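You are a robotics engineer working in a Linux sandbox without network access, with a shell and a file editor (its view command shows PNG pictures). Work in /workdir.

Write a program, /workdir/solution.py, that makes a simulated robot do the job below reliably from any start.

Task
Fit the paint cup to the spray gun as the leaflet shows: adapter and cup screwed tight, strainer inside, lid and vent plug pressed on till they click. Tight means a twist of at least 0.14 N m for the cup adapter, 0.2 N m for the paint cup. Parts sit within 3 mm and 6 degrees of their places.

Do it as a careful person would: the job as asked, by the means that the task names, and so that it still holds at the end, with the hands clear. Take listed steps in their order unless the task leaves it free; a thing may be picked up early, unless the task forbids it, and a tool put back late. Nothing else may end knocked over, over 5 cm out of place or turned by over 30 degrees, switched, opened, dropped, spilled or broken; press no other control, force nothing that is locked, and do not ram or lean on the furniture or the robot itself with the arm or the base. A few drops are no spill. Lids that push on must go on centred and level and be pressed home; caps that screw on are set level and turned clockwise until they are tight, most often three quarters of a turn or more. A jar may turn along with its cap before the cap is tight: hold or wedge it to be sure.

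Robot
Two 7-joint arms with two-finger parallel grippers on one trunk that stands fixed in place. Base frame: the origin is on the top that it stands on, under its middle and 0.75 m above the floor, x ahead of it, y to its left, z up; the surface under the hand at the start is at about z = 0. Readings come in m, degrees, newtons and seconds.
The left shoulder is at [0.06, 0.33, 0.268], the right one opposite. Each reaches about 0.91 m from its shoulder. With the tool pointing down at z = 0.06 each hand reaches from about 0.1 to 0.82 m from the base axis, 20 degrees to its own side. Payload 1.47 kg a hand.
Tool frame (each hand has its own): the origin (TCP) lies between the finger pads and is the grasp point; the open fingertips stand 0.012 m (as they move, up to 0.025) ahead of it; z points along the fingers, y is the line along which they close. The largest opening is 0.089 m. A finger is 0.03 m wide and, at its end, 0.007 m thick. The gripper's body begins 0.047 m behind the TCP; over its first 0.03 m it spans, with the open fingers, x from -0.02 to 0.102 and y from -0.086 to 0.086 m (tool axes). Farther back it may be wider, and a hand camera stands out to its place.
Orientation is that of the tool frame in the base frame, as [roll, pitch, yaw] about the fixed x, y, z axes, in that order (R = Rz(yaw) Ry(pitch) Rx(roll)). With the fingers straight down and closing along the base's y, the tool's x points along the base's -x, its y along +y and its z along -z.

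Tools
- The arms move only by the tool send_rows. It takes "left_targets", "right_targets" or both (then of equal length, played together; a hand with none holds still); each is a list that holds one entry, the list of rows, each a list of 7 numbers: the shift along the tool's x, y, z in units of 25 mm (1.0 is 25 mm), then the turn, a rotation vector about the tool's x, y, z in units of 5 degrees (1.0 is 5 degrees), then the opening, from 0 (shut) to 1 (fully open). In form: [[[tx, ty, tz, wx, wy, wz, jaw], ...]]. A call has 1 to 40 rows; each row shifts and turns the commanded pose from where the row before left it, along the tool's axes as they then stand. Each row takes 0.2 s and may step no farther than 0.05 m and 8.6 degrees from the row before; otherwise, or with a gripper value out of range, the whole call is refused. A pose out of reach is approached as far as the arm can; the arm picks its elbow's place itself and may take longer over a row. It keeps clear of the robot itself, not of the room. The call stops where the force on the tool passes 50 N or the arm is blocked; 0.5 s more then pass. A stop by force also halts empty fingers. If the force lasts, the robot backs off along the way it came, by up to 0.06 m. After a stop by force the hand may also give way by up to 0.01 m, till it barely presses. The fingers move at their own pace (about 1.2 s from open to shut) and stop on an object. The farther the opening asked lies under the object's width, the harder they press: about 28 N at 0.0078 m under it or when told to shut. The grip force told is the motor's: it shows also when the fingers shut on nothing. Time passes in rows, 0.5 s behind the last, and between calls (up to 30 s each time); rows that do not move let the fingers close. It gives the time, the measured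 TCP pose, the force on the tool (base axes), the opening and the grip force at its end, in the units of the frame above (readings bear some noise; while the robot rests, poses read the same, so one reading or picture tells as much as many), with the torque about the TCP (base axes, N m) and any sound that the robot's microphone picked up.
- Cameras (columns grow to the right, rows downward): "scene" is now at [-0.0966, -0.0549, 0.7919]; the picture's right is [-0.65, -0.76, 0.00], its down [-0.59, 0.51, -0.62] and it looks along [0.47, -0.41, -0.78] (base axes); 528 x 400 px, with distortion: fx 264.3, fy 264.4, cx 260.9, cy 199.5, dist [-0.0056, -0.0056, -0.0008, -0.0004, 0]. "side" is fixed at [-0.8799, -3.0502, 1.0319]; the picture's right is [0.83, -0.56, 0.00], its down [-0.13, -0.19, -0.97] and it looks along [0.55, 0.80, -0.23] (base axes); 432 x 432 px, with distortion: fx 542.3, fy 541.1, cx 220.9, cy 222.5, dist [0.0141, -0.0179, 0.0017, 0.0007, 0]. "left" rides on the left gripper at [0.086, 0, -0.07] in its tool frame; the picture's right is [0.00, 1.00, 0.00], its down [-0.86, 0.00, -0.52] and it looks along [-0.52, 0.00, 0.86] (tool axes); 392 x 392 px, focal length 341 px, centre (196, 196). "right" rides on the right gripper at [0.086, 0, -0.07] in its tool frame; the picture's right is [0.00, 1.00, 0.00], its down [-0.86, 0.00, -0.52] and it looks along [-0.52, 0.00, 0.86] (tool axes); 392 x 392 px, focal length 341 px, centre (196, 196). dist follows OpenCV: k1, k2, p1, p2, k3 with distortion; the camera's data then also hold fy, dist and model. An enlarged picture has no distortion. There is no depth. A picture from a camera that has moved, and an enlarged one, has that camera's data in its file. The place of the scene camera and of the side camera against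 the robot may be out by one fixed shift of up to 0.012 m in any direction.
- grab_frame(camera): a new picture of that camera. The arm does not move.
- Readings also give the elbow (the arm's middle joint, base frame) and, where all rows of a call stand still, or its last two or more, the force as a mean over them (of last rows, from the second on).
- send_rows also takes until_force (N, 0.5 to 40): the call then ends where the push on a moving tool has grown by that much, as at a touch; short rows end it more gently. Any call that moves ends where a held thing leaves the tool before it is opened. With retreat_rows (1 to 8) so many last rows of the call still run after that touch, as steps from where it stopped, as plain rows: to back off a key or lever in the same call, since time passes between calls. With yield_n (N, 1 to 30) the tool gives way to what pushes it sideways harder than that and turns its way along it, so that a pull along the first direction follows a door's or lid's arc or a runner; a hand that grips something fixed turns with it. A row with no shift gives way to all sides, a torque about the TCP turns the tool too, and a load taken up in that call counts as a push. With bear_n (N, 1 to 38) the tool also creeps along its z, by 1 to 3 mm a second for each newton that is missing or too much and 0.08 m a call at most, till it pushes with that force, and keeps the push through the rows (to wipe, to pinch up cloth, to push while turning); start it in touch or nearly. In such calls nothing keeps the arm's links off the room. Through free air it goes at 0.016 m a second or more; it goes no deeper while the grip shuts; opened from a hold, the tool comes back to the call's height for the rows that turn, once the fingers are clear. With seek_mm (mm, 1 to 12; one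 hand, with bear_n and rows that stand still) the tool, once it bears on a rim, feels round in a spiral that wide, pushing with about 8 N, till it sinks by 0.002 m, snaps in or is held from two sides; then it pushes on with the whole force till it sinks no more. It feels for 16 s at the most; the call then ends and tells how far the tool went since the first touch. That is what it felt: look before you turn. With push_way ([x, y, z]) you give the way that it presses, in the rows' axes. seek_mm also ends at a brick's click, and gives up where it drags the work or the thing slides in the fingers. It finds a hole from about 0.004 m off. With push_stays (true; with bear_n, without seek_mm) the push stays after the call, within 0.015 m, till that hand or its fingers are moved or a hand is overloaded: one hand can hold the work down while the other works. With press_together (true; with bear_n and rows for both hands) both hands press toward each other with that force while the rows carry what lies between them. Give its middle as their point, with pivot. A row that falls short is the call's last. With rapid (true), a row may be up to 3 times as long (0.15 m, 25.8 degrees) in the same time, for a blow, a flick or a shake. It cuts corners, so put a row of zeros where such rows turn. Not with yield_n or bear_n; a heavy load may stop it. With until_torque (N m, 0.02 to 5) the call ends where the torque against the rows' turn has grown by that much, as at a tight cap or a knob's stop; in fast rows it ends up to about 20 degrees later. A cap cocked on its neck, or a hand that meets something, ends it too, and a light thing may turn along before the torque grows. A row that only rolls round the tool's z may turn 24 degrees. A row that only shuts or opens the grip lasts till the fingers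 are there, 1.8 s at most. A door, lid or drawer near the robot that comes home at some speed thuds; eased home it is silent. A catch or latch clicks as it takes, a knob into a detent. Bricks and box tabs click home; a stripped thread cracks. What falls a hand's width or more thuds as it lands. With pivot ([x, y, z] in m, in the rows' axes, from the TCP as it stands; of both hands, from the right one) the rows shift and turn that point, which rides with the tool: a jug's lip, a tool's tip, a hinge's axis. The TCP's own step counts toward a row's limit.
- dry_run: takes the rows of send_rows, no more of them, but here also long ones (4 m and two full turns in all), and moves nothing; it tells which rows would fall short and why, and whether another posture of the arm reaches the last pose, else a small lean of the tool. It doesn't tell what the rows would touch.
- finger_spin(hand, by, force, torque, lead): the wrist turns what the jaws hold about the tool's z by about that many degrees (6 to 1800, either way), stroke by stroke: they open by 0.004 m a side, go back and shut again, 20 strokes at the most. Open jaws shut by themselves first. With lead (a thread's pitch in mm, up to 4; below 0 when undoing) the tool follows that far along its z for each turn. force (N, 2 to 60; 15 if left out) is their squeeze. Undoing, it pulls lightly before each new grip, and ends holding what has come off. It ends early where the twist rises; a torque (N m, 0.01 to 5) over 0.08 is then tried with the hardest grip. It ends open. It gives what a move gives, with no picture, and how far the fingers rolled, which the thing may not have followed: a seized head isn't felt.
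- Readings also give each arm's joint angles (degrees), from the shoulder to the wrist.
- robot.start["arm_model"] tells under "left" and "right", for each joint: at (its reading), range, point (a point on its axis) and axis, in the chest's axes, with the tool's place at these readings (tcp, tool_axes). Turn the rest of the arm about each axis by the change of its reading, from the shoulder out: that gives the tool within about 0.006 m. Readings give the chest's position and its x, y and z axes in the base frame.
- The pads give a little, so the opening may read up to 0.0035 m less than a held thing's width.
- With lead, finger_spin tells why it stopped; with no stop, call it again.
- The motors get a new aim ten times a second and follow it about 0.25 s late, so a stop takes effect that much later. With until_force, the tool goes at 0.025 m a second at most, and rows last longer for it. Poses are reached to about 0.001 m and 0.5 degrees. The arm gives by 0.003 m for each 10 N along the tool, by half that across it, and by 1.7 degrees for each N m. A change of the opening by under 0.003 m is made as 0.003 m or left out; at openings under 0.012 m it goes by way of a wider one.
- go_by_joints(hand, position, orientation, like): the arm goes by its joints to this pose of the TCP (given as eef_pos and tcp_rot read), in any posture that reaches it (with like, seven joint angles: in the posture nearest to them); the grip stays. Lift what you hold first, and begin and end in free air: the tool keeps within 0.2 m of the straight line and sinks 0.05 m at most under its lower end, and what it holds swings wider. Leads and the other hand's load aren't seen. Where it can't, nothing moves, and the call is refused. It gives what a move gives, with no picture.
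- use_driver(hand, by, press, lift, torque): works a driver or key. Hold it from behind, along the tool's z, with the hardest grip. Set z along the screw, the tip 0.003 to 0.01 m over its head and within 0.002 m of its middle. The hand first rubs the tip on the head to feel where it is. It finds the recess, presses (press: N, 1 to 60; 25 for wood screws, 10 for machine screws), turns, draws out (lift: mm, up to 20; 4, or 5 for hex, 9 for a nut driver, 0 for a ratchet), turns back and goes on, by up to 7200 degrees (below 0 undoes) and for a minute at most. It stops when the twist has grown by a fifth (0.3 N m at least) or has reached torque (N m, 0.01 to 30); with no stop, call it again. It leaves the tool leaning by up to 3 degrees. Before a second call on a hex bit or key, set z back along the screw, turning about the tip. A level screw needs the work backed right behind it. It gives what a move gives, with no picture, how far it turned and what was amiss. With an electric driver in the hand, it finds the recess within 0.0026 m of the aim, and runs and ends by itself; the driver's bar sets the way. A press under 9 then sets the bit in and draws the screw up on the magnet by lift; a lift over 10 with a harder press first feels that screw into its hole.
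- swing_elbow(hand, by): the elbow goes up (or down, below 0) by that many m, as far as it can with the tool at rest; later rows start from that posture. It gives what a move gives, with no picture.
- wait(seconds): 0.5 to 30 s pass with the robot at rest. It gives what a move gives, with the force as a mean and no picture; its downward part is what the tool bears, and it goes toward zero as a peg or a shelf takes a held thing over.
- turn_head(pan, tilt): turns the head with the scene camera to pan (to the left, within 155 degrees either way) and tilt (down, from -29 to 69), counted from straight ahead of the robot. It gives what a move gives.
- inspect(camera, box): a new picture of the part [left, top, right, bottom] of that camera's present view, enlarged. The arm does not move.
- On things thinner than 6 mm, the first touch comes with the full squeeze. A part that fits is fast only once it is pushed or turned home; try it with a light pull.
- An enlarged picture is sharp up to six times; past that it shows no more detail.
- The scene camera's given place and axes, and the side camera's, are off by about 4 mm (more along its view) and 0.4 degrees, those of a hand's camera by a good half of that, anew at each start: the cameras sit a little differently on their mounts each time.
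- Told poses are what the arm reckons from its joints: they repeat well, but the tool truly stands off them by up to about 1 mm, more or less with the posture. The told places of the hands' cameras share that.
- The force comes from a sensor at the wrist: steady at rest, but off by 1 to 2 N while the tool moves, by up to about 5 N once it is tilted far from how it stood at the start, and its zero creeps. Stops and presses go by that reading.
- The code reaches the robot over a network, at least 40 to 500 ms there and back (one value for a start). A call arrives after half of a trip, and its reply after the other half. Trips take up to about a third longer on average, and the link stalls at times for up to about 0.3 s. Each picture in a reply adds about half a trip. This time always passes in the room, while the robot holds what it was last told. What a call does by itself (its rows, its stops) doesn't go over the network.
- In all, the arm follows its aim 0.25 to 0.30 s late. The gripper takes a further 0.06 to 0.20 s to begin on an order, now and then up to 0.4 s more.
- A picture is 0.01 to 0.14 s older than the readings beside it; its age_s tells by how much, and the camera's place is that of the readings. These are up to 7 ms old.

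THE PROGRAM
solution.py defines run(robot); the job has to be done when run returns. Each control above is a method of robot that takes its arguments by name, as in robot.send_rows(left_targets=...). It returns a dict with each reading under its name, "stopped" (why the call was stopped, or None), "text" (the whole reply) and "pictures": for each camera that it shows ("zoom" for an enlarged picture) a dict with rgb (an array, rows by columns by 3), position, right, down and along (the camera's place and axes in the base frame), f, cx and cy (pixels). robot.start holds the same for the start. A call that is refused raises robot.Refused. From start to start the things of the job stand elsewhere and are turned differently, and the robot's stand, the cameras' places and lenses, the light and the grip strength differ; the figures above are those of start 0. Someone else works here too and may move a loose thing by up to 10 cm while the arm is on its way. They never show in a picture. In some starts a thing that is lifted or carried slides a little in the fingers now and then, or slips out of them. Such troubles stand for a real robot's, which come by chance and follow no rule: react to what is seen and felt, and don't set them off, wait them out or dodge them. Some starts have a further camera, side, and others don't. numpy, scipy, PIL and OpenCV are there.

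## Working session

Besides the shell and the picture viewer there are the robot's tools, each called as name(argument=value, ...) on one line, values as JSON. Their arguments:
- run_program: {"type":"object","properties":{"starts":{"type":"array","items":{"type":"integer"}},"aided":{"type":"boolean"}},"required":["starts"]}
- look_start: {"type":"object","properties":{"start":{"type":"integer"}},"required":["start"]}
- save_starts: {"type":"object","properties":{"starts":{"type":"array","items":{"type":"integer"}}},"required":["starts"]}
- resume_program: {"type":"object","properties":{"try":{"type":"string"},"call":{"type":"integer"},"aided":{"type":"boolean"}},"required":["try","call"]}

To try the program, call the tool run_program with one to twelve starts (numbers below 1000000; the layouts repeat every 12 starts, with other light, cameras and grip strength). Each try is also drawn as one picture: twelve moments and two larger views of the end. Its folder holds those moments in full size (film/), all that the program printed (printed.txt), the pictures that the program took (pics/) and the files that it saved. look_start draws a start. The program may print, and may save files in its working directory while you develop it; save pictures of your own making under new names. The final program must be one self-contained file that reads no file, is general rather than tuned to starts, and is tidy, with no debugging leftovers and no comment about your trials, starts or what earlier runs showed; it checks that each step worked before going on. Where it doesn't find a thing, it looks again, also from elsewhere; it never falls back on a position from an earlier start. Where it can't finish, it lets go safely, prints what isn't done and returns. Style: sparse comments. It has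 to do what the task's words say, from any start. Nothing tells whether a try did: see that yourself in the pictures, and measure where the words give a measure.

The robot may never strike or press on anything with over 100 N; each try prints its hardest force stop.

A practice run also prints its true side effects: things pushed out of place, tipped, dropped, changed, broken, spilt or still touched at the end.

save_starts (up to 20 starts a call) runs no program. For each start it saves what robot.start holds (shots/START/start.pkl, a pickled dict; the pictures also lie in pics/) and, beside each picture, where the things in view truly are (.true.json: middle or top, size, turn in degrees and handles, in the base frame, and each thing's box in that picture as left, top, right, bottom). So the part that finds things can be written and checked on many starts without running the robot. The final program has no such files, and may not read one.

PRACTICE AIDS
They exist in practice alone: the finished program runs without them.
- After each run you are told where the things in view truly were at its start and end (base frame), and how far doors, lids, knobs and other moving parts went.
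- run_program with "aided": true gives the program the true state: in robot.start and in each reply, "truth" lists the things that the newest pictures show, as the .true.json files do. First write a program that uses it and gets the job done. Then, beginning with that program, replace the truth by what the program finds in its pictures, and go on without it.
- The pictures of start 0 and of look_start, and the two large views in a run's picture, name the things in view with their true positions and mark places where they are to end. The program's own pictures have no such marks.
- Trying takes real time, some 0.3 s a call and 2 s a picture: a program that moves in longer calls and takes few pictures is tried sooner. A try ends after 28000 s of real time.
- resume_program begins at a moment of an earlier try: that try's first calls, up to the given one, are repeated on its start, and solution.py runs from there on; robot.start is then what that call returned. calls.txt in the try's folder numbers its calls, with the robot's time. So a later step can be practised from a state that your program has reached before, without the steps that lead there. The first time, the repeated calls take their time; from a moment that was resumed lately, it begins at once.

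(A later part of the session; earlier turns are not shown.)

```bash
cd /workdir && cat src/c_vision.py src/d_arm.py
```

```text
# ---------------------------------------------------------------- pictures

def camera_of(picture):
    axes = np.array([picture["right"], picture["down"], picture["along"]]).T
    return pose(picture["position"], Rotation.from_matrix(axes).as_matrix())


class View:
    """A picture with its camera, as log brightness and colour maps."""

    def __init__(self, picture, T, white=(0, 0)):
        self.T, self.eye = T, T[:3, 3]
        self.f = picture["f"]
        self.centre = np.array([picture["cx"], picture["cy"]]) - 0.5
        self.rgb = picture["rgb"]
        self.size = np.array(self.rgb.shape[1::-1])
        self.front = np.full(self.rgb.shape[:2], 9, np.float32)
        self.balance(white)

    def balance(self, white):
        log = np.log(cv2.GaussianBlur(self.rgb.astype(np.float32), (0, 0), 0.8) + 6)
        self.light = log.mean(2)
        self.a = a = log[..., 0] - log[..., 1] - np.float32(white[0])
        self.b = b = log[..., 1] - log[..., 2] - np.float32(white[1])
        grey = 1 - ramp(a + b, 0.1, 0.4)
        yellow = ramp(b - a, 0.22, 0.75)
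        above = self.light - np.median(self.light)
        self.maps = {
            RED: ramp(a - b, 0.2, 0.9), YELLOW: yellow, BLUE: ramp(-a - b, 0.15, 1.0),
            GREY: grey, DARK: -0.8 * self.light, BOARD: ramp(b - a, -0.02, 0.1) * (1 - grey) * (1 - yellow),
            SLATE: grey * ramp(-above, 0.1, 0.35), PALE: grey * ramp(above, 0.15, 0.45),
            ANY: np.dstack([self.light, 1.3 * a, 1.3 * b])}

    def project(self, points):
        local = (np.asarray(points) - self.eye) @ self.T[:3, :3]
        depth = np.maximum(local[..., 2], 1e-3)
        return self.centre + self.f * local[..., :2] / depth[..., None], depth

    def ray(self, uv):
        return unit((uv - self.centre) / self.f @ self.T[:3, :2].T + self.T[:3, 2])

    def on_level(self, uv, z):
        ray = self.ray(uv)
        return self.eye + ray * (z - self.eye[2]) / np.minimum(ray[..., 2:], -1e-3)

    def hide(self, blocks, margin=0.0):
        """Notes how far each line of sight runs before it meets one of the blocks."""
        rays = self.ray(np.dstack(np.meshgrid(*(np.arange(1.5, n, 4) for n in self.size))))
        front = np.min([block.entry(self.eye, rays, margin) for block in blocks], 0).clip(0, 9).astype(np.float32)
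        front = cv2.resize(cv2.erode(front, np.ones((3, 3))), tuple(self.size), interpolation=cv2.INTER_NEAREST)
        self.front = np.minimum(self.front, front)
        return self

    def shows(self, points):
        uv, depth = self.project(points)
        return (depth > 0.02) & (self.sample(self.front, uv) * ((uv > 1) & (uv < self.size - 2)).all(-1) > np.linalg.norm(points - self.eye, axis=-1) - 2 * MM)

    def sample(self, image, uv, border=cv2.BORDER_CONSTANT):
        grid = np.float32(uv).reshape(-1, uv.shape[-2], 2)
        values = cv2.remap(np.float32(image), grid, None, cv2.INTER_LINEAR, borderMode=border)
        return values.reshape(uv.shape[:-1] + image.shape[2:])

    def edges(self, uv, normal, keys, reach):
        """Edge strength, 0 to 1, along each outward normal from -reach to reach pixels."""
        steps = np.arange(-reach - 1, reach + 2)
        side = normal[:, ::-1] * [1, -1]
        line = uv[:, None] + steps[:, None] * normal[:, None]
        strength = np.zeros((len(uv), 2 * reach + 1))
        for key in set(keys):
            rows = keys == key
            values = sum(self.sample(self.maps[key], line[rows] + k * side[rows, None], cv2.BORDER_REPLICATE)
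                         for k in (-1.5, 0, 1.5)) / 3
            drop = values[:, :-2] - values[:, 2:]
            strength[rows] = np.linalg.norm(drop, axis=2) if key == ANY else np.maximum(drop, 0)
        return strength ** 2 / (strength ** 2 + 0.12 ** 2), strength


class Fit:
    """Pulls the outline of a model onto the edges of one or more views."""

    def __init__(self, model, views, T, spread, axes=np.eye(3), slack=0.7 * MM):
        self.models = model if isinstance(model, list) else [model] * len(views)
        self.views, self.T, self.axes = views, T, axes
        self.moved = np.zeros(6 + 2 * len(views))
        loose = [slack * (len(views) > 1) + 1e-6] * (2 * len(views))
        self.prior = np.concatenate([spread[:3], np.radians(spread[3:]), loose]) ** -2.0

    def outline(self, index):
        view = self.views[index]
        points, normals, keys, lengths = self.models[index].outline(apply(inverse(self.T), view.eye))
        points, normals = apply(self.T, points), normals @ self.T[:3, :3].T
        uv, depth = view.project(points)
        scale = view.f / depth
        uv = uv + self.moved[6 + 2 * index:8 + 2 * index] * scale[:, None]
        seen = view.shows(points) if len(uv) else np.zeros(0, bool)
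        flat = normals @ view.T[:3, :2]
        stretch = scale / np.linalg.norm(flat, axis=1)
        return [v[seen] for v in (points, normals, keys, lengths, uv, unit(flat), scale, stretch)]

    def nudge(self, change):
        self.moved[:len(change)] += change
        middle = apply(self.T, self.models[0].middle)
        spin = Rotation.from_rotvec(self.axes @ change[3:6]).as_matrix()
        self.T = pose(middle + self.axes @ change[:3] + spin @ (self.T[:3, 3] - middle), spin @ self.T[:3, :3])
        return self

    def step(self, blur):
        middle = apply(self.T, self.models[0].middle)
        rows, offsets, weights, widths = [], [], [], []
        for index, view in enumerate(self.views):
            points, normals, keys, _, uv, flat, scale, stretch = self.outline(index)
            if len(points) < 5:
                continue
            width = max(blur * scale.mean(), 1.3)
            reach = int(min(2.5 * width + 1, 60))
            strength, raw = view.edges(uv, flat, keys, reach)
            steps = np.arange(-reach, reach + 1)
            peak = (raw[:, 1:-1] >= raw[:, :-2]) & (raw[:, 1:-1] >= raw[:, 2:])
            liking = peak * (strength * np.exp(-0.5 * (steps / width) ** 2))[:, 1:-1]
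            each, best = np.arange(len(uv)), liking.argmax(1) + 1
            left, top, right = (raw[each, best + k] for k in (-1, 0, 1))
            offsets.append(steps[best] + np.clip(0.5 * (right - left) / (2 * top - left - right + 1e-6), -1, 1))
            weights.append(strength[each, best] * peak[each, best - 1])
            widths.append(np.full(len(uv), max(0.4 * width, 0.6)))
            row = np.zeros((len(uv), len(self.moved)))
            row[:, :3] = normals @ self.axes * stretch[:, None]
            row[:, 3:6] = np.cross(points - middle, normals) @ self.axes * stretch[:, None]
            row[:, 6 + 2 * index:8 + 2 * index] = flat * scale[:, None]
            rows.append(row)
        if not rows:
            return
        J, offsets, weights, widths = (np.concatenate(v) for v in (rows, offsets, weights, widths))
        change = np.zeros(len(self.moved))
        for _ in range(4):
            w = weights / (widths ** 2 + (offsets - J @ change) ** 2) / 8
            change = np.linalg.solve((J.T * w) @ J + np.diag(self.prior),
                                     (J.T * w) @ offsets - self.prior * self.moved)
        self.nudge(change)

    def refine(self, start, end=0.2 * MM, steps=9):
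        for blur in np.geomspace(start, end, steps):
            self.step(blur)
        return self

    def judge(self, blur=0.2 * MM):
        """Sets share, the part of the outline that lies on edges, and score, its length less the rest."""
        found = total = 0.0
        self.shares = []
        for index, view in enumerate(self.views):
            _, _, keys, lengths, uv, flat, scale, _ = self.outline(index)
            if len(uv) < 5:
                continue
            reach = int(max(blur * scale.mean(), 1))
            strength = view.edges(uv, flat, keys, reach)[0]
            strength = strength * np.exp(-0.5 * (np.arange(-reach, reach + 1) / (0.8 * reach + 0.5)) ** 2)
            hit = strength.max(1) @ lengths
            self.shares.append(hit / lengths.sum())
            found, total = found + hit, total + lengths.sum()
        self.share, self.score, self.length = found / (total + 1e-9), found - 0.35 * total, total
        return self


def best_fit(shape, views, T, spread, axes=np.eye(3)):
    """The best of several fits that begin round about T. The spread is in mm and degrees along the axes."""
    spread = np.array(spread) * [MM, MM, MM, 1, 1, 1]
    fits = [Fit(shape, views, T, spread, axes).refine(2.5 * MM).judge()]
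    for shift in np.vstack([views[0].T[:3, :2].T, -views[0].T[:3, :2].T]) @ axes:
        change = np.append(shift * np.minimum(spread[:3], 2.5 * MM), np.zeros(3))
        fits.append(Fit(shape, views, T, spread, axes).nudge(change).refine(1.2 * MM, steps=7).judge())
    return max(fits, key=lambda fit: fit.share - 0.006 * fit.prior @ fit.moved ** 2)


# ---------------------------------------------------------------- arm kinematics

class Chain:
    """An arm's joints and links, for many postures (radians) at once."""

    RADII = np.array([55, 50, 46, 46, 48, 48, 52, 50, 42, 42, 48, 46, 36, 42, 46, 44, 42]) * MM
    LEVERS = np.array([0.5, 0.55, 0.4, 0.45, 0.22, 0.28, 0.11])
    STIFF = 0.03

    def __init__(self, start, side):
        model = start["arm_model"][side]
        chest = pose(start["chest position"], np.array(start["chest axes"]).T)
        self.rest, self.limits = np.radians(model["at"]), np.radians(model["range"])
        self.points = apply(chest, model["point"])
        self.axes = unit(np.array(model["axis"]) @ chest[:3, :3].T)
        self.tool = chest @ pose(model["tcp"], Rotation.from_matrix(np.array(model["tool_axes"]).T).as_matrix())
        self.cross = np.array([np.cross(np.eye(3), axis) for axis in self.axes])
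        self.shoulder = self.points[0]
        foot = self.shoulder * [1, 1, 0]
        self.stand = [rod(foot, foot + 0.2 * Z, 0.047), post(65, (0, 14), *foot[:2] / MM),
                      rod(foot + 0.02 * Z, foot + [-0.09, 0, 0.02], 0.025)]

    def forward(self, q):
        """Tool poses, and the joints' points and axes."""
        q = np.atleast_2d(q) - self.rest
        R, t = np.tile(np.eye(3), (len(q), 1, 1)), np.zeros((len(q), 3))
        points, axes = [], []
        for i, K in enumerate(self.cross):
            points.append(R @ self.points[i] + t)
            axes.append(R @ self.axes[i])
            R = R @ (np.eye(3) + np.sin(q[:, i, None, None]) * K + (1 - np.cos(q[:, i, None, None])) * (K @ K))
            t = points[-1] - R @ self.points[i]
        T = np.tile(np.eye(4), (len(q), 1, 1))
        T[:, :3, :3], T[:, :3, 3] = R, t
        return T @ self.tool, np.stack(points, 1), np.stack(axes, 1)

    def solve(self, q, goal, rounds):
        """The postures nearest to q that reach goal, and which of them do."""
        q = np.atleast_2d(q).copy()
        for _ in range(rounds):
            T, points, axes = self.forward(q)
            spin = Rotation.from_matrix(goal[..., :3, :3] @ T[:, :3, :3].transpose(0, 2, 1)).as_rotvec()
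            miss = np.hstack([goal[..., :3, 3] - T[:, :3, 3], 0.25 * spin])
            J = np.concatenate([np.cross(axes, T[:, None, :3, 3] - points), 0.25 * axes], 2)
            step = (J @ np.linalg.solve(J.transpose(0, 2, 1) @ J + 2e-4 * np.eye(6), miss[..., None]))[..., 0]
            step *= np.minimum(1, 0.5 / (np.abs(step).max(1, keepdims=True) + 1e-9))
            q = np.clip(q + step, self.limits[:, 0] + 0.07, self.limits[:, 1] - 0.07)
        return q, np.linalg.norm(miss, axis=1) < MM

    def agility(self, q):
        """How far each posture is from a singular one."""
        T, points, axes = self.forward(q)
        J = np.concatenate([np.cross(axes, T[:, None, :3, 3] - points), 0.25 * axes], 2)
        return np.linalg.svd(J, compute_uv=False)[:, -1]

    def links(self, q):
        """Tool poses, and ball centres along the upper arm (0-6), the forearm (7-11) and the wrist (12-16)."""
        T, P, A = self.forward(q)
        upper, (a, b, c) = unit(P[:, 2] - P[:, 1]), (np.sign(self.axes[0, 2]) * A[:, k] for k in (1, 3, 5))
        fore = A[:, 4] * np.sign(((P[:, 4] - P[:, 3]) * A[:, 4]).sum(1, keepdims=True))
        shoulder, elbow, wrist, bend = P[:, 1], P[:, 3], P[:, 4], P[:, 4] - 0.2 * fore
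        balls = [shoulder + out * a + up * upper
                 for out, up in ((-0.02, 0), (0.085, 0), (0.085, 0.065), (0.045, 0.125), (0, 0.18), (0, 0.24))]
        balls += [elbow + 0.015 * b, elbow - 0.085 * b, (elbow + bend) / 2 - 0.1 * b, bend - 0.08 * b,
                  wrist - 0.18 * fore, wrist - 0.11 * fore,
                  wrist + 0.055 * c - 0.05 * fore, wrist + 0.045 * c, wrist - 0.015 * c]
        balls += [T[:, :3, 3] - back * T[:, :3, 2] for back in (0.25, 0.185)]
        return T, np.stack(balls, 1)

    def gap(self, q, blocks, balls, with_hand=True):
        """The least room at each posture: against the arm itself, and the blocks against its links or hand too."""
        T, links = self.links(q)
        hand, radii = apply_all(T, balls[0]), balls[1]
        gaps = [room(blocks, links[:, 1:], self.RADII[1:] + 0.005), room(self.stand, links[:, 8:], self.RADII[8:]),
                (mutual(hand, links[:, :12]) - radii[:, None] - self.RADII[:12]).min((1, 2)),
                (mutual(links[:, 11:], links[:, :5]) - self.RADII[11:, None] - self.RADII[:5]).min((1, 2))]
        return np.min(gaps + ([room(blocks + self.stand, hand, radii)] if with_hand else []), 0)

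    def route(self, start, goal, blocks, balls, random):
        """A short way through free postures: a road map whose edges are checked as they are needed."""
        ends = np.array([start, goal])
        tight = np.minimum(self.gap(ends, blocks, balls), 0.02) - 2 * MM

        def free(q):
            far = np.abs(q[:, None] - ends) @ self.LEVERS
            return self.gap(q, blocks, balls) >= np.minimum((tight + 0.08 * far).min(1), 0.02)

        def passable(a, b):
            q = a + np.linspace(0, 1, 3 + int(np.abs(b - a) @ self.LEVERS / 0.025))[1:-1, None] * (b - a)
            return all(free(q[k::5]).all() for k in (2, 0, 4, 1, 3) if k < len(q))

        if passable(start, goal):
            return [start, goal]
        for count, width in ((80, 0.35), (200, 0.6), (400, 1.0)):
            nodes = start + np.clip(random.uniform(-0.3, 1.3, (count, 1)), 0, 1) * (goal - start)
            nodes += random.normal(0, width, (count, 7)) * random.uniform(0.2, 1, (count, 1))
            nodes = np.clip(nodes, self.limits[:, 0] + 0.1, self.limits[:, 1] - 0.1)
            nodes = np.vstack([ends, nodes[free(nodes) & (self.agility(nodes) > self.STIFF)]])
            lengths = np.linalg.norm((nodes[:, None] - nodes) * self.LEVERS, axis=2) ** 1.3 + 0.03
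            checked = set()
            for _ in range(count):
                before = dijkstra(lengths, indices=1, return_predecessors=True)[1]
                way = [0]
                while before[way[-1]] >= 0:
                    way.append(before[way[-1]])
                if way[-1] != 1:
                    break
                for edge in zip(way, way[1:]):
                    if edge not in checked and not passable(*nodes[list(edge)]):
                        lengths[edge] = lengths[edge[::-1]] = 0
                        break
                    checked.add(edge)
                else:
                    return list(nodes[way])
        raise Trouble("no free way for the arm")
```

```bash
cd /workdir && cat src/e_motion.py src/f_plan.py
```

```text
# ---------------------------------------------------------------- one arm of the robot

class Arm:
    """Moves one arm, and looks through its hand's camera."""

    def __init__(self, robot, side):
        self.robot, self.side, self.chain = robot, side, Chain(robot.start, side)
        self.mount, self.white, self.calibrated = CAMERA, np.zeros(2), False
        self.take(robot.start)
        self.gape, self.settled = self.opening, True
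        self.part = self.hold = None
        self.clicks = 0

    def take(self, reply):
        def reading(name):
            return np.array(reply[f"{self.side}_{name}"])

        self.T = pose(reading("eef_pos"), Rotation.from_euler("xyz", reading("tcp_rot"), degrees=True).as_matrix())
        self.q, self.opening = np.radians(reading("joint angles")), float(reading("opening"))
        self.force, self.torque = reading("ft_force"), reading("torque")

    def ask(self, name, **arguments):
        try:
            return getattr(self.robot, name)(**arguments)
        except self.robot.Refused as refusal:
            raise Refusal(f"{name} was refused: {refusal}") from None

    def call(self, name, **arguments):
        reply = self.ask(name, **arguments)
        self.take(reply)
        self.settled = name == "wait"
        self.clicks += any(sound in str(reply.get("heard")) for sound in ("snap", "click"))
        if self.part and self.opening < self.part.width - 5 * MM:
            part, self.part = self.part, None
            raise Trouble(f"the {part.name} slipped out of the hand")
        return reply

    def settle(self):
        if not self.settled:
            self.call("wait", seconds=0.6)

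    def send(self, rows, **options):
        jaw = float(np.clip(self.gape / WIDEST, 0, 1))
        rows = [[float(v) for v in row] + [jaw] for row in rows]
        return self.call("send_rows", **{f"{self.side}_targets": [rows]}, **options)

    def move(self, goal, step=0.02, **options):
        """Goes straight to a pose; a short way is taken in rows of about step."""
        far, spin = apart(self.T, goal)
        count = int(np.clip(np.ceil(max(far / step, spin / 6)), 1, 40))
        poses = [between(self.T, goal, k / count) for k in range(count + 1)]
        steps = [inverse(a) @ b for a, b in zip(poses, poses[1:])]
        return self.send([[*S[:3, 3] / 0.025, *Rotation.from_matrix(S[:3, :3]).as_rotvec(degrees=True) / 5]
                          for S in steps], **options)

    def reach(self, goal, within=1.5 * MM, **options):
        """Goes straight to a pose, and makes sure that it got there."""
        for _ in range(3):
            reply = self.move(goal, **options)
            far, spin = apart(self.T, goal)
            if far < within and spin < within / 0.05 * 57.3:
                return
            if reply["stopped"]:
                break
        if reply["stopped"] or far > 2.5 * MM or spin > 2:
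            raise Trouble(f"the {self.side} hand stopped {far / MM:.0f} mm short ({reply['stopped']})")

    def jaws(self, gape):
        self.gape = gape
        return self.send([np.zeros(6)])

    def hop(self, q):
        """Goes by the joints to a posture near by, and tells whether the robot would."""
        T = self.chain.forward(q)[0][0]
        try:
            reply = self.call("go_by_joints", hand=self.side, position=T[:3, 3].tolist(),
                              orientation=Rotation.from_matrix(T[:3, :3]).as_euler("xyz", degrees=True).tolist(),
                              like=np.degrees(q).tolist())
        except Refusal:
            return False
        if reply["stopped"] or np.abs(self.q - q) @ Chain.LEVERS > 0.2:
            raise Trouble(f"the {self.side} arm left its way ({reply['stopped']})")
        return True

    def follow(self, way):
        """Goes through postures, in hops short enough to keep to the planned way."""
        for start, goal in zip(way, way[1:]):
            length = np.abs(goal - start) @ Chain.LEVERS
            left = length
            while left > 0.002:
                for stride in left / np.ceil(left / 0.45) * np.array([1, 0.7, 1.3, 0.4, 0.2]):
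                    q = goal + (start - goal) * max(left - stride, 0) / length
                    if (stride >= left or self.chain.agility(q)[0] > Chain.STIFF or stride < 0.1) and self.hop(q):
                        break
                else:
                    raise Trouble(f"the {self.side} arm finds no way")
                left -= stride

    def blocks(self, q=None):
        (T,), (balls,) = self.chain.links(self.q if q is None else q)
        return ([Block(pose(c), (0, 0, 0), pad=r) for c, r in zip(balls, Chain.RADII)] + self.chain.stand
                + placed(sum(hand_blocks(self.opening), []), T))

    def balls(self):
        load = apply(self.hold, self.part.skin) if self.part else np.zeros((0, 3))
        return hand_balls(self.opening, False, load)

    def picture(self, box=None):
        self.settle()
        if box is None:
            picture = self.ask("grab_frame", camera=self.side)["pictures"][self.side]
        else:
            picture = self.ask("inspect", camera=self.side, box=[int(v) for v in box])["pictures"]["zoom"]
        # The picture tells the tool's axes more finely than the readings do.
        self.T = pose(self.T[:3, 3], camera_of(picture)[:3, :3] @ CAMERA[:3, :3].T)
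        return picture

    def look(self, point=None, size=0.0):
        """A view of everything, or of a field of this size round a point."""
        box = None
        if point is not None:
            local = apply(inverse(self.T @ self.mount), point)
            scale = 341 / max(local[2], 0.01)
            half = int(np.clip(size * scale / 2, 33, 196))
            middle = np.clip(196 + local[:2] * scale, half, 392 - half).astype(int)
            box = [*middle - half, *middle + half]
        view = View(self.picture(box), self.T @ self.mount, self.white)
        fingers, body = hand_blocks(self.opening)
        return view.hide(placed(fingers + body[:2], self.T) + self.blocks()[:12] + self.chain.stand)

    def load(self):
        return placed(self.part.blocks, self.T @ self.hold) if self.part else []

    def calibrate(self):
        """Finds where the camera truly sits on the hand, from how it sees the fingers."""
        models, views = [], []
        for gape, boxes in ((0.022, [(108, 216, 284, 392)]), (0.053, [(70, 140, 322, 392)]),
                            (WIDEST, [(0, 200, 192, 392), (200, 200, 392, 392)])):
            self.jaws(gape)
            for box in boxes:
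                views.append(View(self.picture(box), CAMERA))
                models.append(finger_lines(self.opening))
        fit = Fit(models, views, np.eye(4), [2 * MM] * 3 + [0.15] * 3, slack=0).refine(4 * MM, steps=12).judge()
        if fit.share < 0.5:
            raise Trouble("the fingers are not seen clearly")
        self.mount, self.calibrated = inverse(fit.T) @ CAMERA, True


# ---------------------------------------------------------------- planning

Visit = collections.namedtuple("Visit", "cost arm T far q")
Grasp = collections.namedtuple("Grasp", "cost lean hold gape pick put")
RANDOM = np.random.default_rng(1)


def hand_room(blocks, poses, balls):
    return room(blocks, apply_all(poses, balls[0]), balls[1])


def tightness(gap):
    return np.where(gap > 0.3 * MM, 1.2 * (1 - ramp(gap, 0, 3 * MM)) ** 2 + 0.3 * (1 - ramp(gap, 0, 0.012)), np.inf)


def postures(arm, poses, blocks, balls, tries, with_hand=False):
    """Free postures that reach any of the tool poses, the best first: costs, postures and which pose."""
    chain, which = arm.chain, np.tile(np.arange(len(poses)), tries)
    seeds = RANDOM.uniform([-2.6, -1.2, -2, 0.5, -2, -0.5, -3], [2.6, 1.2, 2, 3, 2, 2.5, 3], (len(which), 7))
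    near = max(len(poses), len(which) // 5)
    seeds[:near] = arm.q + RANDOM.normal(0, 0.2, (near, 7))
    q, reached = chain.solve(seeds, poses[which], 30)
    q, which = q[reached], which[reached]
    if not len(q):
        return np.zeros(0), q, which
    slack = np.minimum(q - chain.limits[:, 0], chain.limits[:, 1] - q)
    gap, agility = chain.gap(q, blocks, balls, with_hand), chain.agility(q)
    cost = (0.25 * np.linalg.norm((q - arm.q) * chain.LEVERS, axis=1) + ((1 - ramp(slack, 0, 0.45)) ** 2).sum(1)
            + 0.8 * (1 - ramp(gap, 0, 0.04)) + 1 - ramp(agility, 0.02, 0.09)
            + 0.6 * (1 - ramp(chain.forward(q)[1][:, 3, 2], 0.25, 0.5)))
    order = np.argsort(cost)
    order = order[((gap > 2 * MM) & (agility > Chain.STIFF))[order]]
    return cost[order], q[order], which[order]


def plan_visit(arm, T, ways, blocks, gape, load=np.zeros((0, 3)), least=0.06):
    """How to come straight to a tool pose from free space along one of the ways, or None."""
    near, lengths = blocks + arm.chain.stand, np.arange(0, 0.25, 0.01)
    bare, laden, coarse = hand_balls(gape, True), hand_balls(gape, True, load), hand_balls(gape, False, load)
    if hand_room(near, T, bare) < 0.3 * MM:
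        return None
    options = list(zip(*postures(arm, T[None], blocks, coarse, 40)))[:4]
    for way in ways if options else []:
        path = np.array([shifted(T, way * length) for length in lengths])
        roomy = np.flatnonzero((hand_room(near, path, coarse) > 0.012) & (lengths > least - MM))
        if not len(roomy):
            continue
        path = path[:roomy[0] + 1]
        gap = min(hand_room(near, path[2], bare), hand_room(near, path[3:], laden).min())
        if gap < MM or hand_room(near, path[1], bare) < 0.3 * MM:
            continue
        for cost, q, _ in options:
            along, reached = arm.chain.solve([q] * len(path), path, 14)
            own = arm.chain.gap(along, blocks, coarse, with_hand=False).min()
            if reached.all() and own > 0 and arm.chain.agility(along).min() > 0.8 * Chain.STIFF:
                cost += 0.5 * float(tightness(gap)) + 0.8 * (1 - ramp(own, 0, 0.03)) + lengths[roomy[0]]
                return Visit(cost, arm, T, path[-1], along[-1])
    return None


def holds(part, lean):
    """Costs and poses, in tool axes, of a part between the pads with its top leaning towards the camera."""
    tip, axes, length = tip_of(part.width), turn(Y, 180 - lean), np.ptp(part.grip)
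    pitch, heights = max(2 * MM, length / 9), np.linspace(*part.grip, 13)
    across, deep = np.arange(0, 0.016 + length / 2, 1.4 * pitch), np.arange(0, 0.022 + length / 2, pitch)
    places = np.array([(x, 0, tip - depth) for x in np.union1d(across, -across)
                       for depth in np.union1d(deep, -deep) + 0.5 * MM])
    places -= axes[:, 2] * part.grip.mean()
    if lean == 0:
        places = places[np.abs(places[:, 0]) < 0.1 * MM]
    line = places[:, None] + heights[:, None] * axes[:, 2]
    inside = np.minimum(0.016 - np.abs(line[..., 0]), np.minimum(tip - line[..., 2], line[..., 2] - tip + 0.039))
    firm = ramp(inside, 0, 4 * MM + part.width / 12).mean(1) * length / min(length, 0.025)
    cost = 2.5 * (1 - ramp(firm, 0, 0.85)) ** 2 + 0.1 * (1 - ramp(inside.max(1), 0, 0.012))
    cost += 3 * np.linalg.norm(places + axes[:, 2] * part.shape.middle[2] - (tip - 0.012) * Z, axis=1)
    poses = np.array([pose(place, axes) for place in places])
    usable = (firm > 0.28) & (room(hand_blocks(part.width)[1], apply_all(poses, part.skin)) > 5 * MM)
    return cost[usable], poses[usable]


def spun(P, spins=range(0, 360, 15)):
    """A part's pose turned about its own axis, counted from where its y is level."""
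    axis = P[:3, 2]
    y = unit(np.cross(Z, axis)) if abs(axis[2]) < 0.9999 else Y - axis * axis[1]
    return np.array([pose(P[:3, 3], np.array([np.cross(y, axis), y, axis]).T @ turn(Z, spin)) for spin in spins])


def stroke_balls(shut, gape):
    """The hand, finely, both shut on a part and open round it."""
    return [np.concatenate(pair) for pair in zip(hand_balls(shut, True), hand_balls(gape, True))]


class Clearance:
    """What tightness costs at many tool poses, at the least: the points nearest at one pose are tried at all."""

    def __init__(self, blocks, poses, balls):
        self.blocks, self.poses, (self.points, self.radii) = blocks, poses, balls
        self.gaps = np.where(poses[..., 2, 2] < 0.3, 0.012, -1.0)
        self.cost, self.exact = tightness(self.gaps), set()

    def sharpen(self, index):
        """Makes the cost at one pose exact, and tells whether that was still to do."""
        if index in self.exact:
            return False
        self.exact.add(index)
        points, left = apply(self.poses[index], self.points), self.gaps > 0
        for block in self.blocks:
            gaps = block.distance(points) - self.radii
            k = gaps.argmin()
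            if gaps[k] < self.gaps[index] - 1e-6:
                nearest = self.poses[left, :3] @ np.append(self.points[k], 1)
                self.gaps[left] = np.minimum(self.gaps[left], block.distance(nearest) - self.radii[k])
        self.cost[left] = tightness(self.gaps[left])
        return True


def plan_put(arm, part, hold, goals, blocks, gape, least=0.06):
    """The best visit that brings a held part to one of the goals, or None."""
    poses = goals @ inverse(hold)
    cost = tightness(hand_room(blocks + arm.chain.stand, poses, stroke_balls(part.width, gape)))
    cost += 0.5 * (1 - ramp(hand_room(blocks, poses, hand_balls(gape, False)), -0.01, 0.03))
    cost[poses[:, 2, 2] > 0.3] = np.inf
    best = None
    for k in np.argsort(cost + RANDOM.uniform(0, 0.05, len(cost))):
        if cost[k] + 0.6 >= (best.cost if best else np.inf):
            break
        visit = plan_visit(arm, poses[k], [Z], blocks, gape, apply(hold, part.skin), least)
        if visit and (not best or visit.cost + cost[k] < best.cost):
            best = visit._replace(cost=visit.cost + cost[k])
    return best


def plan_vantage(arm, T, q, ring, blocks):
    """A posture near the tool pose T, turned alike, whose camera sees the ring past the hand's load; or None."""
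    side, eye = T[:3, 1], CAMERA[:3, 3]
    shifts = np.array([up * Z + ahead * np.cross(side, Z) + aside * side for up in (0, 0.015, 0.035, 0.06)
                       for ahead in np.linspace(-0.14, 0.14, 15) for aside in (0, -0.04, 0.04)])
    rays = unit(apply(inverse(T), ring - shifts[:, None]) - eye)
    screens = hand_blocks(arm.opening)[0] + placed(arm.part.blocks, arm.hold)
    seen = rays @ CAMERA[:3, :3]
    shown = ((np.min([block.entry(eye, rays, 2 * MM) for block in screens], 0) > 1)
             & (np.abs(seen[..., :2]).max(-1) < 0.5 * seen[..., 2]) & (rays @ T[2, :3] < -0.42)).mean(1)
    order = np.argsort(np.linalg.norm(shifts, axis=1) - 0.1 * shown)
    for shift in shifts[order[shown[order] > 0.45][:10]]:
        path = np.array([shifted(T, shift * share) for share in np.linspace(0, 1, 8)])
        along, reached = arm.chain.solve([q] * len(path), path, 16)
        if (reached.all() and arm.chain.agility(along).min() > Chain.STIFF
                and (arm.chain.gap(along, blocks, arm.balls()) > np.linspace(-0.006, 0.008, 8)).all()):
            return along[-1]
    return None


def grips(part, P, goals, blocks, leans):
    """Yields (cost, lean, spin, hold, tool pose) for a part at P, the cheapest first, one for each lean and spin."""
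    spins = np.arange(0, 360, 10)
    table = [(cost + leans[lean], lean, hold) for lean in leans for cost, hold in zip(*holds(part, lean))]
    cost, lean, hold = (np.array(column) for column in zip(*table))
    tools = np.linalg.inv(hold)
    pick = Clearance(blocks, spun(P, spins)[:, None] @ tools, stroke_balls(part.width, part.width + 0.007))
    put = Clearance(blocks, goals[:, None] @ tools, stroke_balls(part.width, part.width + 0.01))
    cost = cost + 0.5 * np.arccos(np.clip(-pick.poses[..., 2, 2], -1, 1)) ** 2
    while True:
        total = cost + pick.cost + put.cost.min(0)
        s, h = np.unravel_index(total.argmin(), total.shape)
        if np.isinf(total[s, h]):
            return
        if not (pick.sharpen((s, h)) or put.sharpen((put.cost[:, h].argmin(), h))):
            yield total[s, h] - put.cost[:, h].min(), lean[h], spins[s], hold[h], pick.poses[s, h]
            cost[s, lean == lean[h]] = np.inf


def plan_grasp(part, P, goals, blocks, obstacles, leans, is_seated, penalty):
    """The cheapest way to take a part at P to one of the goals, or None. Obstacles are given for each arm."""
    best, puts = None, {}
    for count, (floor, lean, spin, hold, T) in enumerate(grips(part, P, goals, blocks, leans)):
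        if count > 250 or best and (floor + 1.7 > best.cost or count > 60):
            break
        wide = min(part.width + 0.014, WIDEST)
        gape = wide if hand_room(blocks, T, hand_balls(wide, True)) > 2 * MM else part.width + 0.007
        ways = [unit(Z - T[:3, 2]), Z] + [T[:3, :3] @ turn(Y, a) @ -Z for a in (0, -25, 25, -50, 50)]
        ways = [Z] if is_seated else [way for way in ways if way[2] > 0.3]
        for arm, near in obstacles.items():
            cost = floor + penalty(arm, lean, spin) + 0.2 * (gape < wide)
            if puts.get((arm, lean), True) is None or best and cost + 1.4 > best.cost:
                continue
            pick = plan_visit(arm, T, ways, near, gape, apply(hold, part.skin))
            if pick and (arm, lean) not in puts:
                puts[arm, lean] = plan_put(arm, part, hold, goals, near, part.width + 0.01)
            if pick and puts[arm, lean] and (not best or cost + pick.cost + puts[arm, lean].cost < best.cost):
                best = Grasp(cost + pick.cost + puts[arm, lean].cost, (lean, spin), hold, gape, pick, puts[arm, lean])
    return best
```

```bash
cd /workdir && cat src/g_find.py src/h_cell.py
```

```text
# ---------------------------------------------------------------- finding things in pictures

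TABLE_TINT, BOARD_TINT = np.array([0.27, 0.25]), np.array([0.16, 0.28])
PITCH = 2.5 * MM


def grid(middle, half):
    steps = np.arange(-round(half / PITCH), round(half / PITCH) + 1) * PITCH
    return np.dstack(np.meshgrid(middle[0] + steps, middle[1] + steps, middle[2:], indexing="ij"))


def tint(views, points):
    """The median colour that the views show at these points."""
    colours = np.vstack([view.sample(view.maps[ANY], view.project(points)[0])[view.shows(points)] for view in views])
    return np.median(colours[:, 1:], 0) / 1.3 if len(colours) > 50 else None


def mosaic(views, key, points):
    """How much of a colour the views show, on average, at each point of a level grid."""
    shown = np.array([view.shows(points) for view in views])
    values = np.array([view.sample(view.maps[key], view.project(points)[0]) for view in views])
    return np.float32((shown * values).sum(0) / np.maximum(shown.sum(0), 1))


def matches(views, middle, half, layers, yaws=(0,), count=1):
    """The best (score, pose) for a pattern of layers (colour, block, rim), each at its block's height."""
    points, scores = grid(middle, half), 0
    for key, block, rim in layers:
        image = mosaic(views, key, points + block.T[2, 3] * Z)
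        patch = grid(block.T[2, 3] * Z, np.linalg.norm(np.abs(block.T[:2, 3]) + block.half[:2]) + rim)
        stencils = [(far < 0, (far > 3 * MM) & (far < rim)) for far in (block.distance(patch @ turn(Z, yaw))
                                                                        for yaw in yaws)]
        scores += np.array([cv2.filter2D(image, -1, np.float32(a / a.sum() - b / b.sum()),
                                         borderType=cv2.BORDER_CONSTANT) for a, b in stencils]) / len(layers)
    best, which, found = scores.max(0), scores.argmax(0), []
    for _ in range(count):
        peak = np.unravel_index(best.argmax(), best.shape)
        found.append((best[peak], pose(points[peak], turn(Z, yaws[which[peak]]))))
        best[np.linalg.norm(points - points[peak], axis=2) < 0.03 + layers[0][1].half[0]] = -1
    return found


def find_board(views, middle):
    """The board's pose, or None."""
    score, T = matches(views, middle, 0.45, [(BOARD, box((-155, 155), (-90, 90), (-1, 1)), 0.03)], range(0, 180, 4))[0]
    fits = [Fit(BOARD_LINES, views, T @ pose(axes=turn(Z, yaw)), [0.01, 0.01, 1e-4, 0.01, 0.01, 3], slack=MM)
            .refine(5 * MM, MM).judge(MM) for yaw in (0, 180)]
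    best = max(fits, key=lambda fit: fit.score)
    return best.T if score > 0.3 and best.share > 0.35 else None


def find_gun(views, middle):
    """The pose of the gun's inlet, or None."""
    layers = [(SLATE, box((-47, 87), (-50, 50), (-157, -155)), 0.02), (BLUE, box((-45, -28), (-16, 16), (-20, -18)), 0.012),
              (BLUE, box((75, 87), (-6, 6), (-11, -9)), 0.012)]
    score, T = matches(views, middle * [1, 1, 0] + (BOARD_TOP + INLET_HEIGHT) * Z, 0.35, layers, range(0, 360, 4))[0]
    fit = Fit(GUN_LINES, views, T, [0.01, 0.01, 1e-4, 0.01, 0.01, 3], slack=MM).refine(4 * MM, MM).judge(MM)
    return fit.T if score > 0.3 and fit.share > 0.3 else None


def spots(views, part, middle, half):
    """Places, the likeliest first, where the part's colour shows in about its size."""
    radius = part.width / 2 / MM
    height = 14 if part is LID else radius + 6
    found = matches(views, middle + height * MM * Z, half,
                    [(part.colour, post(radius, (-1, 1)), (radius / 2 + 12) * MM)], count=5)
    return [(score, T[:3, 3]) for score, T in found if score > 0.12]


def lowered(part, P, supports):
    """The pose at which the part rests on the supports."""
    for _ in range(3):
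        P = shifted(P, -Z * room(supports, apply(P, part.shape.rings[::3, :3])))
    return P


def colouring(part, P, views, offsets=np.zeros((1, 3))):
    """How well the part's colour shows where it should, for each shift of its pose."""
    ring = [0.4 * part.width * heading(a) + z * Z for a in range(0, 360, 45)
            for z in part.grip.mean() + np.ptp(part.grip) * np.array([-0.35, 0, 0.35])]
    points = apply(P, ring) + offsets[:, None]
    key = part.colour if part.colour in (RED, YELLOW, BLUE) else GREY
    return np.mean([view.sample(view.maps[key], view.project(points)[0]).mean(1) for view in views], 0)


def identify(part, views, spot, supports):
    """The best fit of the part near a spot, however it lies."""
    fits, offsets = [], grid(np.zeros(3), 0.015).reshape(-1, 3)
    for tilt, yaw in [(0, 0), (180, 0)] + list(itertools.product((60, 90), range(0, 360, 30))):
        axes = turn(Z, yaw) @ turn(Y, tilt)
        P = lowered(part, pose(spot + 0.05 * Z - axes[:, 2] * part.grip.mean(), axes), supports)
        liking = colouring(part, P, views, offsets) - 6 * np.linalg.norm(offsets, axis=1)
        fit = Fit(part.shape, views, shifted(P, offsets[liking.argmax()]), [4 * MM] * 2 + [2 * MM] + [10] * 3)
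        fits.append(fit.refine(MM + part.width / 12, 0.6 * MM, 5).judge(0.5 * MM))
    fits.sort(key=lambda fit: -fit.score)
    return max((fit.refine(MM).judge() for fit in fits[:4]), key=lambda fit: fit.score)


# ---------------------------------------------------------------- the work place

SLANTS = [Z] + [turn(heading(a), 28) @ Z for a in range(0, 360, 45)]


class Cell:
    """What is known about the work place, and how the arms get about and look round in it."""

    def __init__(self, robot):
        self.robot, self.arms = robot, [Arm(robot, side) for side in ("right", "left")]
        self.middle = self.board = self.gun = None
        self.places, self.heights, self.fitted = {}, {}, []

    def other(self, arm):
        return self.arms[arm is self.arms[0]]

    def on_gun(self, height):
        return self.gun @ pose(height * Z)

    def set_gun(self, gun):
        """Notes where the gun stands, with what is on it."""
        self.gun = pose([*gun[:2, 3], BOARD_TOP + INLET_HEIGHT], swing(gun[:3, 2], Z) @ gun[:3, :3])
        self.places.update({part: self.on_gun(height) for part, height in self.heights.items()})

    def set_on_gun(self, part, height):
        self.heights[part], self.places[part] = height, self.on_gun(height)

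    def park(self, arm):
        """A folded posture, a quarter turn outwards from the work."""
        toward = self.middle - arm.chain.shoulder
        return np.radians([np.degrees(np.arctan2(toward[1], toward[0])) * arm.chain.axes[0, 2] - 90,
                           -40, 0, 100, 0, 120, np.copysign(90, arm.q[6])])

    def is_parked(self, arm):
        return np.abs(arm.q - self.park(arm)) @ Chain.LEVERS < 0.3

    def supports(self):
        lid = LID.blocks[:1] if LID in self.fitted else []
        return [TABLE, BOARD_BLOCKS[0].moved(self.board), GUN_BLOCKS[0].moved(self.gun)] + placed(lid, self.on_gun(LID.seat))

    def things(self, without=None):
        blocks = [TABLE] + MAST
        if self.gun is not None:
            blocks += placed(BOARD_BLOCKS, self.board) + placed(GUN_BLOCKS, self.gun)
        for part, P in self.places.items():
            blocks += placed(part.blocks, P) if part is not without else []
        return blocks

    def beyond(self):
        """The room round the work area that has not been looked at, where the arms stay high."""
        blocks = [box((255, 900), (-900, 900), (0, 140)), box((300, 900), (-900, 900), (0, 290)),
                  box((-30, 900), (320, 1500), (0, 100)), box((120, 900), (540, 1500), (0, 440)),
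                  box((290, 900), (480, 1500), (0, 1200))]
        if self.gun is None:
            blocks.append(box((-900, 900), (-900, 900), (0, 190)))
        return placed(blocks, pose(self.middle * [1, 1, 0]))

    def obstacles(self, arm, without=None):
        other = self.other(arm)
        parked = other.blocks(other.q if self.is_parked(other) else self.park(other))
        return self.things(without) + self.beyond() + parked

    def travel(self, arm, q=None):
        """Takes an arm to a posture once the other is parked, or parks it."""
        other = self.other(arm)
        if q is None:
            q = self.park(arm)
        elif not self.is_parked(other):
            self.travel(other)
        for attempt in range(3):
            blocks = self.obstacles(arm) + other.blocks()
            try:
                return arm.follow(arm.chain.route(arm.q, q, blocks, arm.balls(), RANDOM))
            except Trouble:
                if attempt == 2:
                    raise

    def face(self, arm, points, distance, directions, without=None):
        """Brings the hand's camera to where it best sees the points, and tells from which direction."""
        cameras = np.array([pose(points.mean(0) + distance * d, swing(Z, -d) @ turn(Z, roll))
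                            for d in directions for roll in range(0, 360, 45)])
        past_load = pose(axes=turn(X, -17 if arm.part else 0))
        cost, q, which = postures(arm, cameras @ past_load @ inverse(CAMERA), self.obstacles(arm), arm.balls(),
                                  3 + 24 // len(directions), with_hand=True)
        if not len(q):
            raise Trouble("no place to look from")
        cost, q, which = cost[:80], q[:80], which[:80]
        eyes = cameras[which, None, None, :3, 3]
        sight = points[:, None] + np.linspace(0.1, 0.9, 18)[:, None] * (eyes - points[:, None])
        hidden = room(self.things(without) + arm.chain.stand, sight) < 5 * MM
        hidden |= (mutual(sight, arm.chain.links(q)[1][:, None, :12]) < Chain.RADII[:12]).any((2, 3))
        best = np.argmin(cost + 4 * hidden.mean(1))
        self.travel(arm, q[best])
        return directions[which[best] // 8]

    def nearest(self, point):
        """The arm to look with: a free one, near the point."""
        return min(self.arms, key=lambda arm: np.linalg.norm(arm.chain.shoulder - point) + (arm.part is not None)
                   + 0.2 * self.is_parked(arm))

    def ready(self, arm):
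        """Gets a camera ready for use, over the work area."""
        if not arm.calibrated:
            self.face(arm, self.middle[None], 0.45, SLANTS)
            arm.calibrate()
            view = arm.look()
            if self.board is None:
                colour, wanted = tint([view], grid(self.middle, 0.25)), TABLE_TINT
            else:
                colour, wanted = self.board_tint([view.hide(self.things(), 3 * MM)]), BOARD_TINT
            arm.white = arm.white + (0 if colour is None else colour - wanted)

    def board_tint(self, views):
        return tint(views, apply(self.board, grid(5 * MM * Z, 0.08) * [1.8, 1, 1]))

    def find_work_area(self):
        """Finds roughly where the board lies, with the head's camera."""
        picture = self.robot.start["pictures"]["scene"]
        for pan in (0, -45, 45, -80, 80, None):
            view = View(picture, camera_of(picture)).hide(MAST[:3] + sum((arm.blocks() for arm in self.arms), []))
            colour = tint([view], grid(0.3 * X, 0.35))
            view.balance(np.zeros(2) if colour is None else colour - TABLE_TINT)
            score, T = matches([view], 0.3 * X + BOARD_TOP * Z, 0.7, [(BOARD, post(90, (-1, 1)), 0.2)])[0]
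            if score > 0.2:
                self.middle = T[:3, 3]
                return
            if pan is not None:
                self.robot.turn_head(pan=pan, tilt=60)
                picture = self.robot.grab_frame(camera="scene")["pictures"]["scene"]
        raise Trouble("the board is not to be seen")

    def overview(self, arm, offsets):
        views = []
        for offset in offsets:
            self.face(arm, grid(self.middle + offset + 0.02 * Z, 0.12)[::24, ::24].reshape(-1, 3), 0.5, [Z])
            views.append(arm.look().hide(MAST + self.other(arm).blocks() + arm.load(), 5 * MM))
        return views

    def survey(self):
        """Looks over the work area, finds the board and the gun, and returns the views."""
        arm = self.nearest(self.middle)
        self.ready(arm)
        views = self.overview(arm, [0 * X])
        for offsets in ([0.19 * Y, -0.19 * Y], [0.1 * X, 0.1 * Y - 0.05 * X, -0.1 * Y - 0.05 * X]):
            board = find_board(views, self.middle)
            self.middle = self.middle if board is None else board[:3, 3]
            views += self.overview(arm, offsets)
            board = find_board(views, self.middle)
            gun = None if board is None else find_gun(views, board[:3, 3])
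            if gun is not None:
                self.middle, self.board = board[:3, 3], board
                self.set_gun(gun)
                mounted = [block for part in self.heights for block in placed(part.blocks, self.places[part])]
                return [view.hide(placed(GUN_BLOCKS, gun) + mounted, 3 * MM) for view in views]
        raise Trouble("the gun is not to be seen")

    def close_views(self, part, spot):
        arm, views, directions = self.nearest(spot), [], SLANTS
        self.ready(arm)
        for _ in range(2):
            seen_from = self.face(arm, spot + part.width / 2 * np.array([X, Y, -X, -Y]), 0.27, directions, part)
            directions = [d for d in directions if angle(d, seen_from) > 25]
            views.append(arm.look(spot, 1.25 * max(part.shape.height, part.width) + 0.035).hide(self.things(part)))
        return views

    def examine(self, part, spot):
        """The part's pose if it lies at the spot, from two close looks; or None."""
        views = self.close_views(part, spot)
        fit = identify(part, views, spot, self.supports())
        if fit.share > 0.42 and colouring(part, fit.T, views)[0] > 0.5:
            return self.rested(part, fit.T)
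        return None

    def find_on_gun(self, part):
        """Looks whether the part is on the gun, upright or not, and notes how."""
        guesses = [self.on_gun(height) for height in (part.seat, part.rest, part.entry)]
        guesses += [self.on_gun(LID.entry + LID.grip[1]) @ pose(axes=DOWN)] if part is LID else []
        views = self.close_views(part, apply(guesses[1], part.grip.mean() * Z))
        fit = max((best_fit(part.shape, views, P, [4, 4, 4, 8, 8, 0.01]) for P in guesses), key=lambda f: f.score)
        if fit.share < 0.5 or colouring(part, fit.T, views)[0] < 0.5:
            return False
        foot = apply(inverse(self.gun), fit.T[:3, 3])
        if angle(fit.T[:3, 2], Z) < 4.5 and foot[2] < part.inside and np.hypot(*foot[:2]) < 5 * MM:
            self.set_gun(shifted(self.gun, (fit.T[:3, 3] - self.gun[:3, 3])))
            self.set_on_gun(part, np.clip(foot[2], part.seat, part.rest))
        else:
            self.places[part] = fit.T
        return True

    def is_seated(self, P):
        holders = apply(self.board, [(x * MM, y * MM, 0) for x, y, *_ in HOLDERS])
        near = np.linalg.norm((holders - P[:3, 3])[:, :2], axis=1).min() < 6 * MM
        return abs(P[2, 2]) > 0.96 and (near or P[2, 3] > 0.1)

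    def rested(self, part, P):
        """The seen pose, put right by the knowledge that the part rests on something."""
        if self.is_seated(P):
            return P
        axis, centre = P[:3, 2], pose(apply(P, part.shape.middle))
        for level in (np.sign(axis[2]) * Z, axis * [1, 1, 0]):
            if angle(axis, level) < 3:
                P = centre @ pose(axes=swing(axis, level)) @ inverse(centre) @ P
        low = lowered(part, P, self.supports())
        return low if apart(low, P)[0] < 4.5 * MM else P

    def locate(self, part, views):
        """Finds a loose part in the views, or in further ones."""
        self.places.pop(part, None)
        tried = []
        for offsets in ([], [0.33 * Y, -0.33 * Y, 0.16 * X], [0.2 * Y - 0.15 * X, -0.2 * Y - 0.15 * X]):
            for offset in offsets:
                try:
                    views = views + self.overview(self.nearest(self.middle + offset), [offset])
                except Trouble:
                    continue
            found = spots(views, part, self.middle * [1, 1, 0], 0.6)
            if LID in self.fitted:
                found += spots(views, part, apply(self.places[LID], LID.grip[1] * Z), 0.03)[:1]
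            if part is CUP:
                holder = apply(self.board, np.array([*HOLDERS[3][:2], 50]) * MM)
                found.append((mosaic(views, GREY, grid(holder, 0.015)).mean() - 0.15, holder))
            found.sort(key=lambda f: 1.5 * np.linalg.norm(f[1] - self.middle) - f[0])
            for _, spot in [f for f in found if all(np.linalg.norm(f[1] - old) > 0.02 for old in tried)][:3]:
                tried.append(spot)
                try:
                    P = self.examine(part, spot)
                except Trouble:
                    continue
                if P is not None:
                    self.places[part] = P
                    return
        raise Trouble(f"the {part.name} is not to be found")
```

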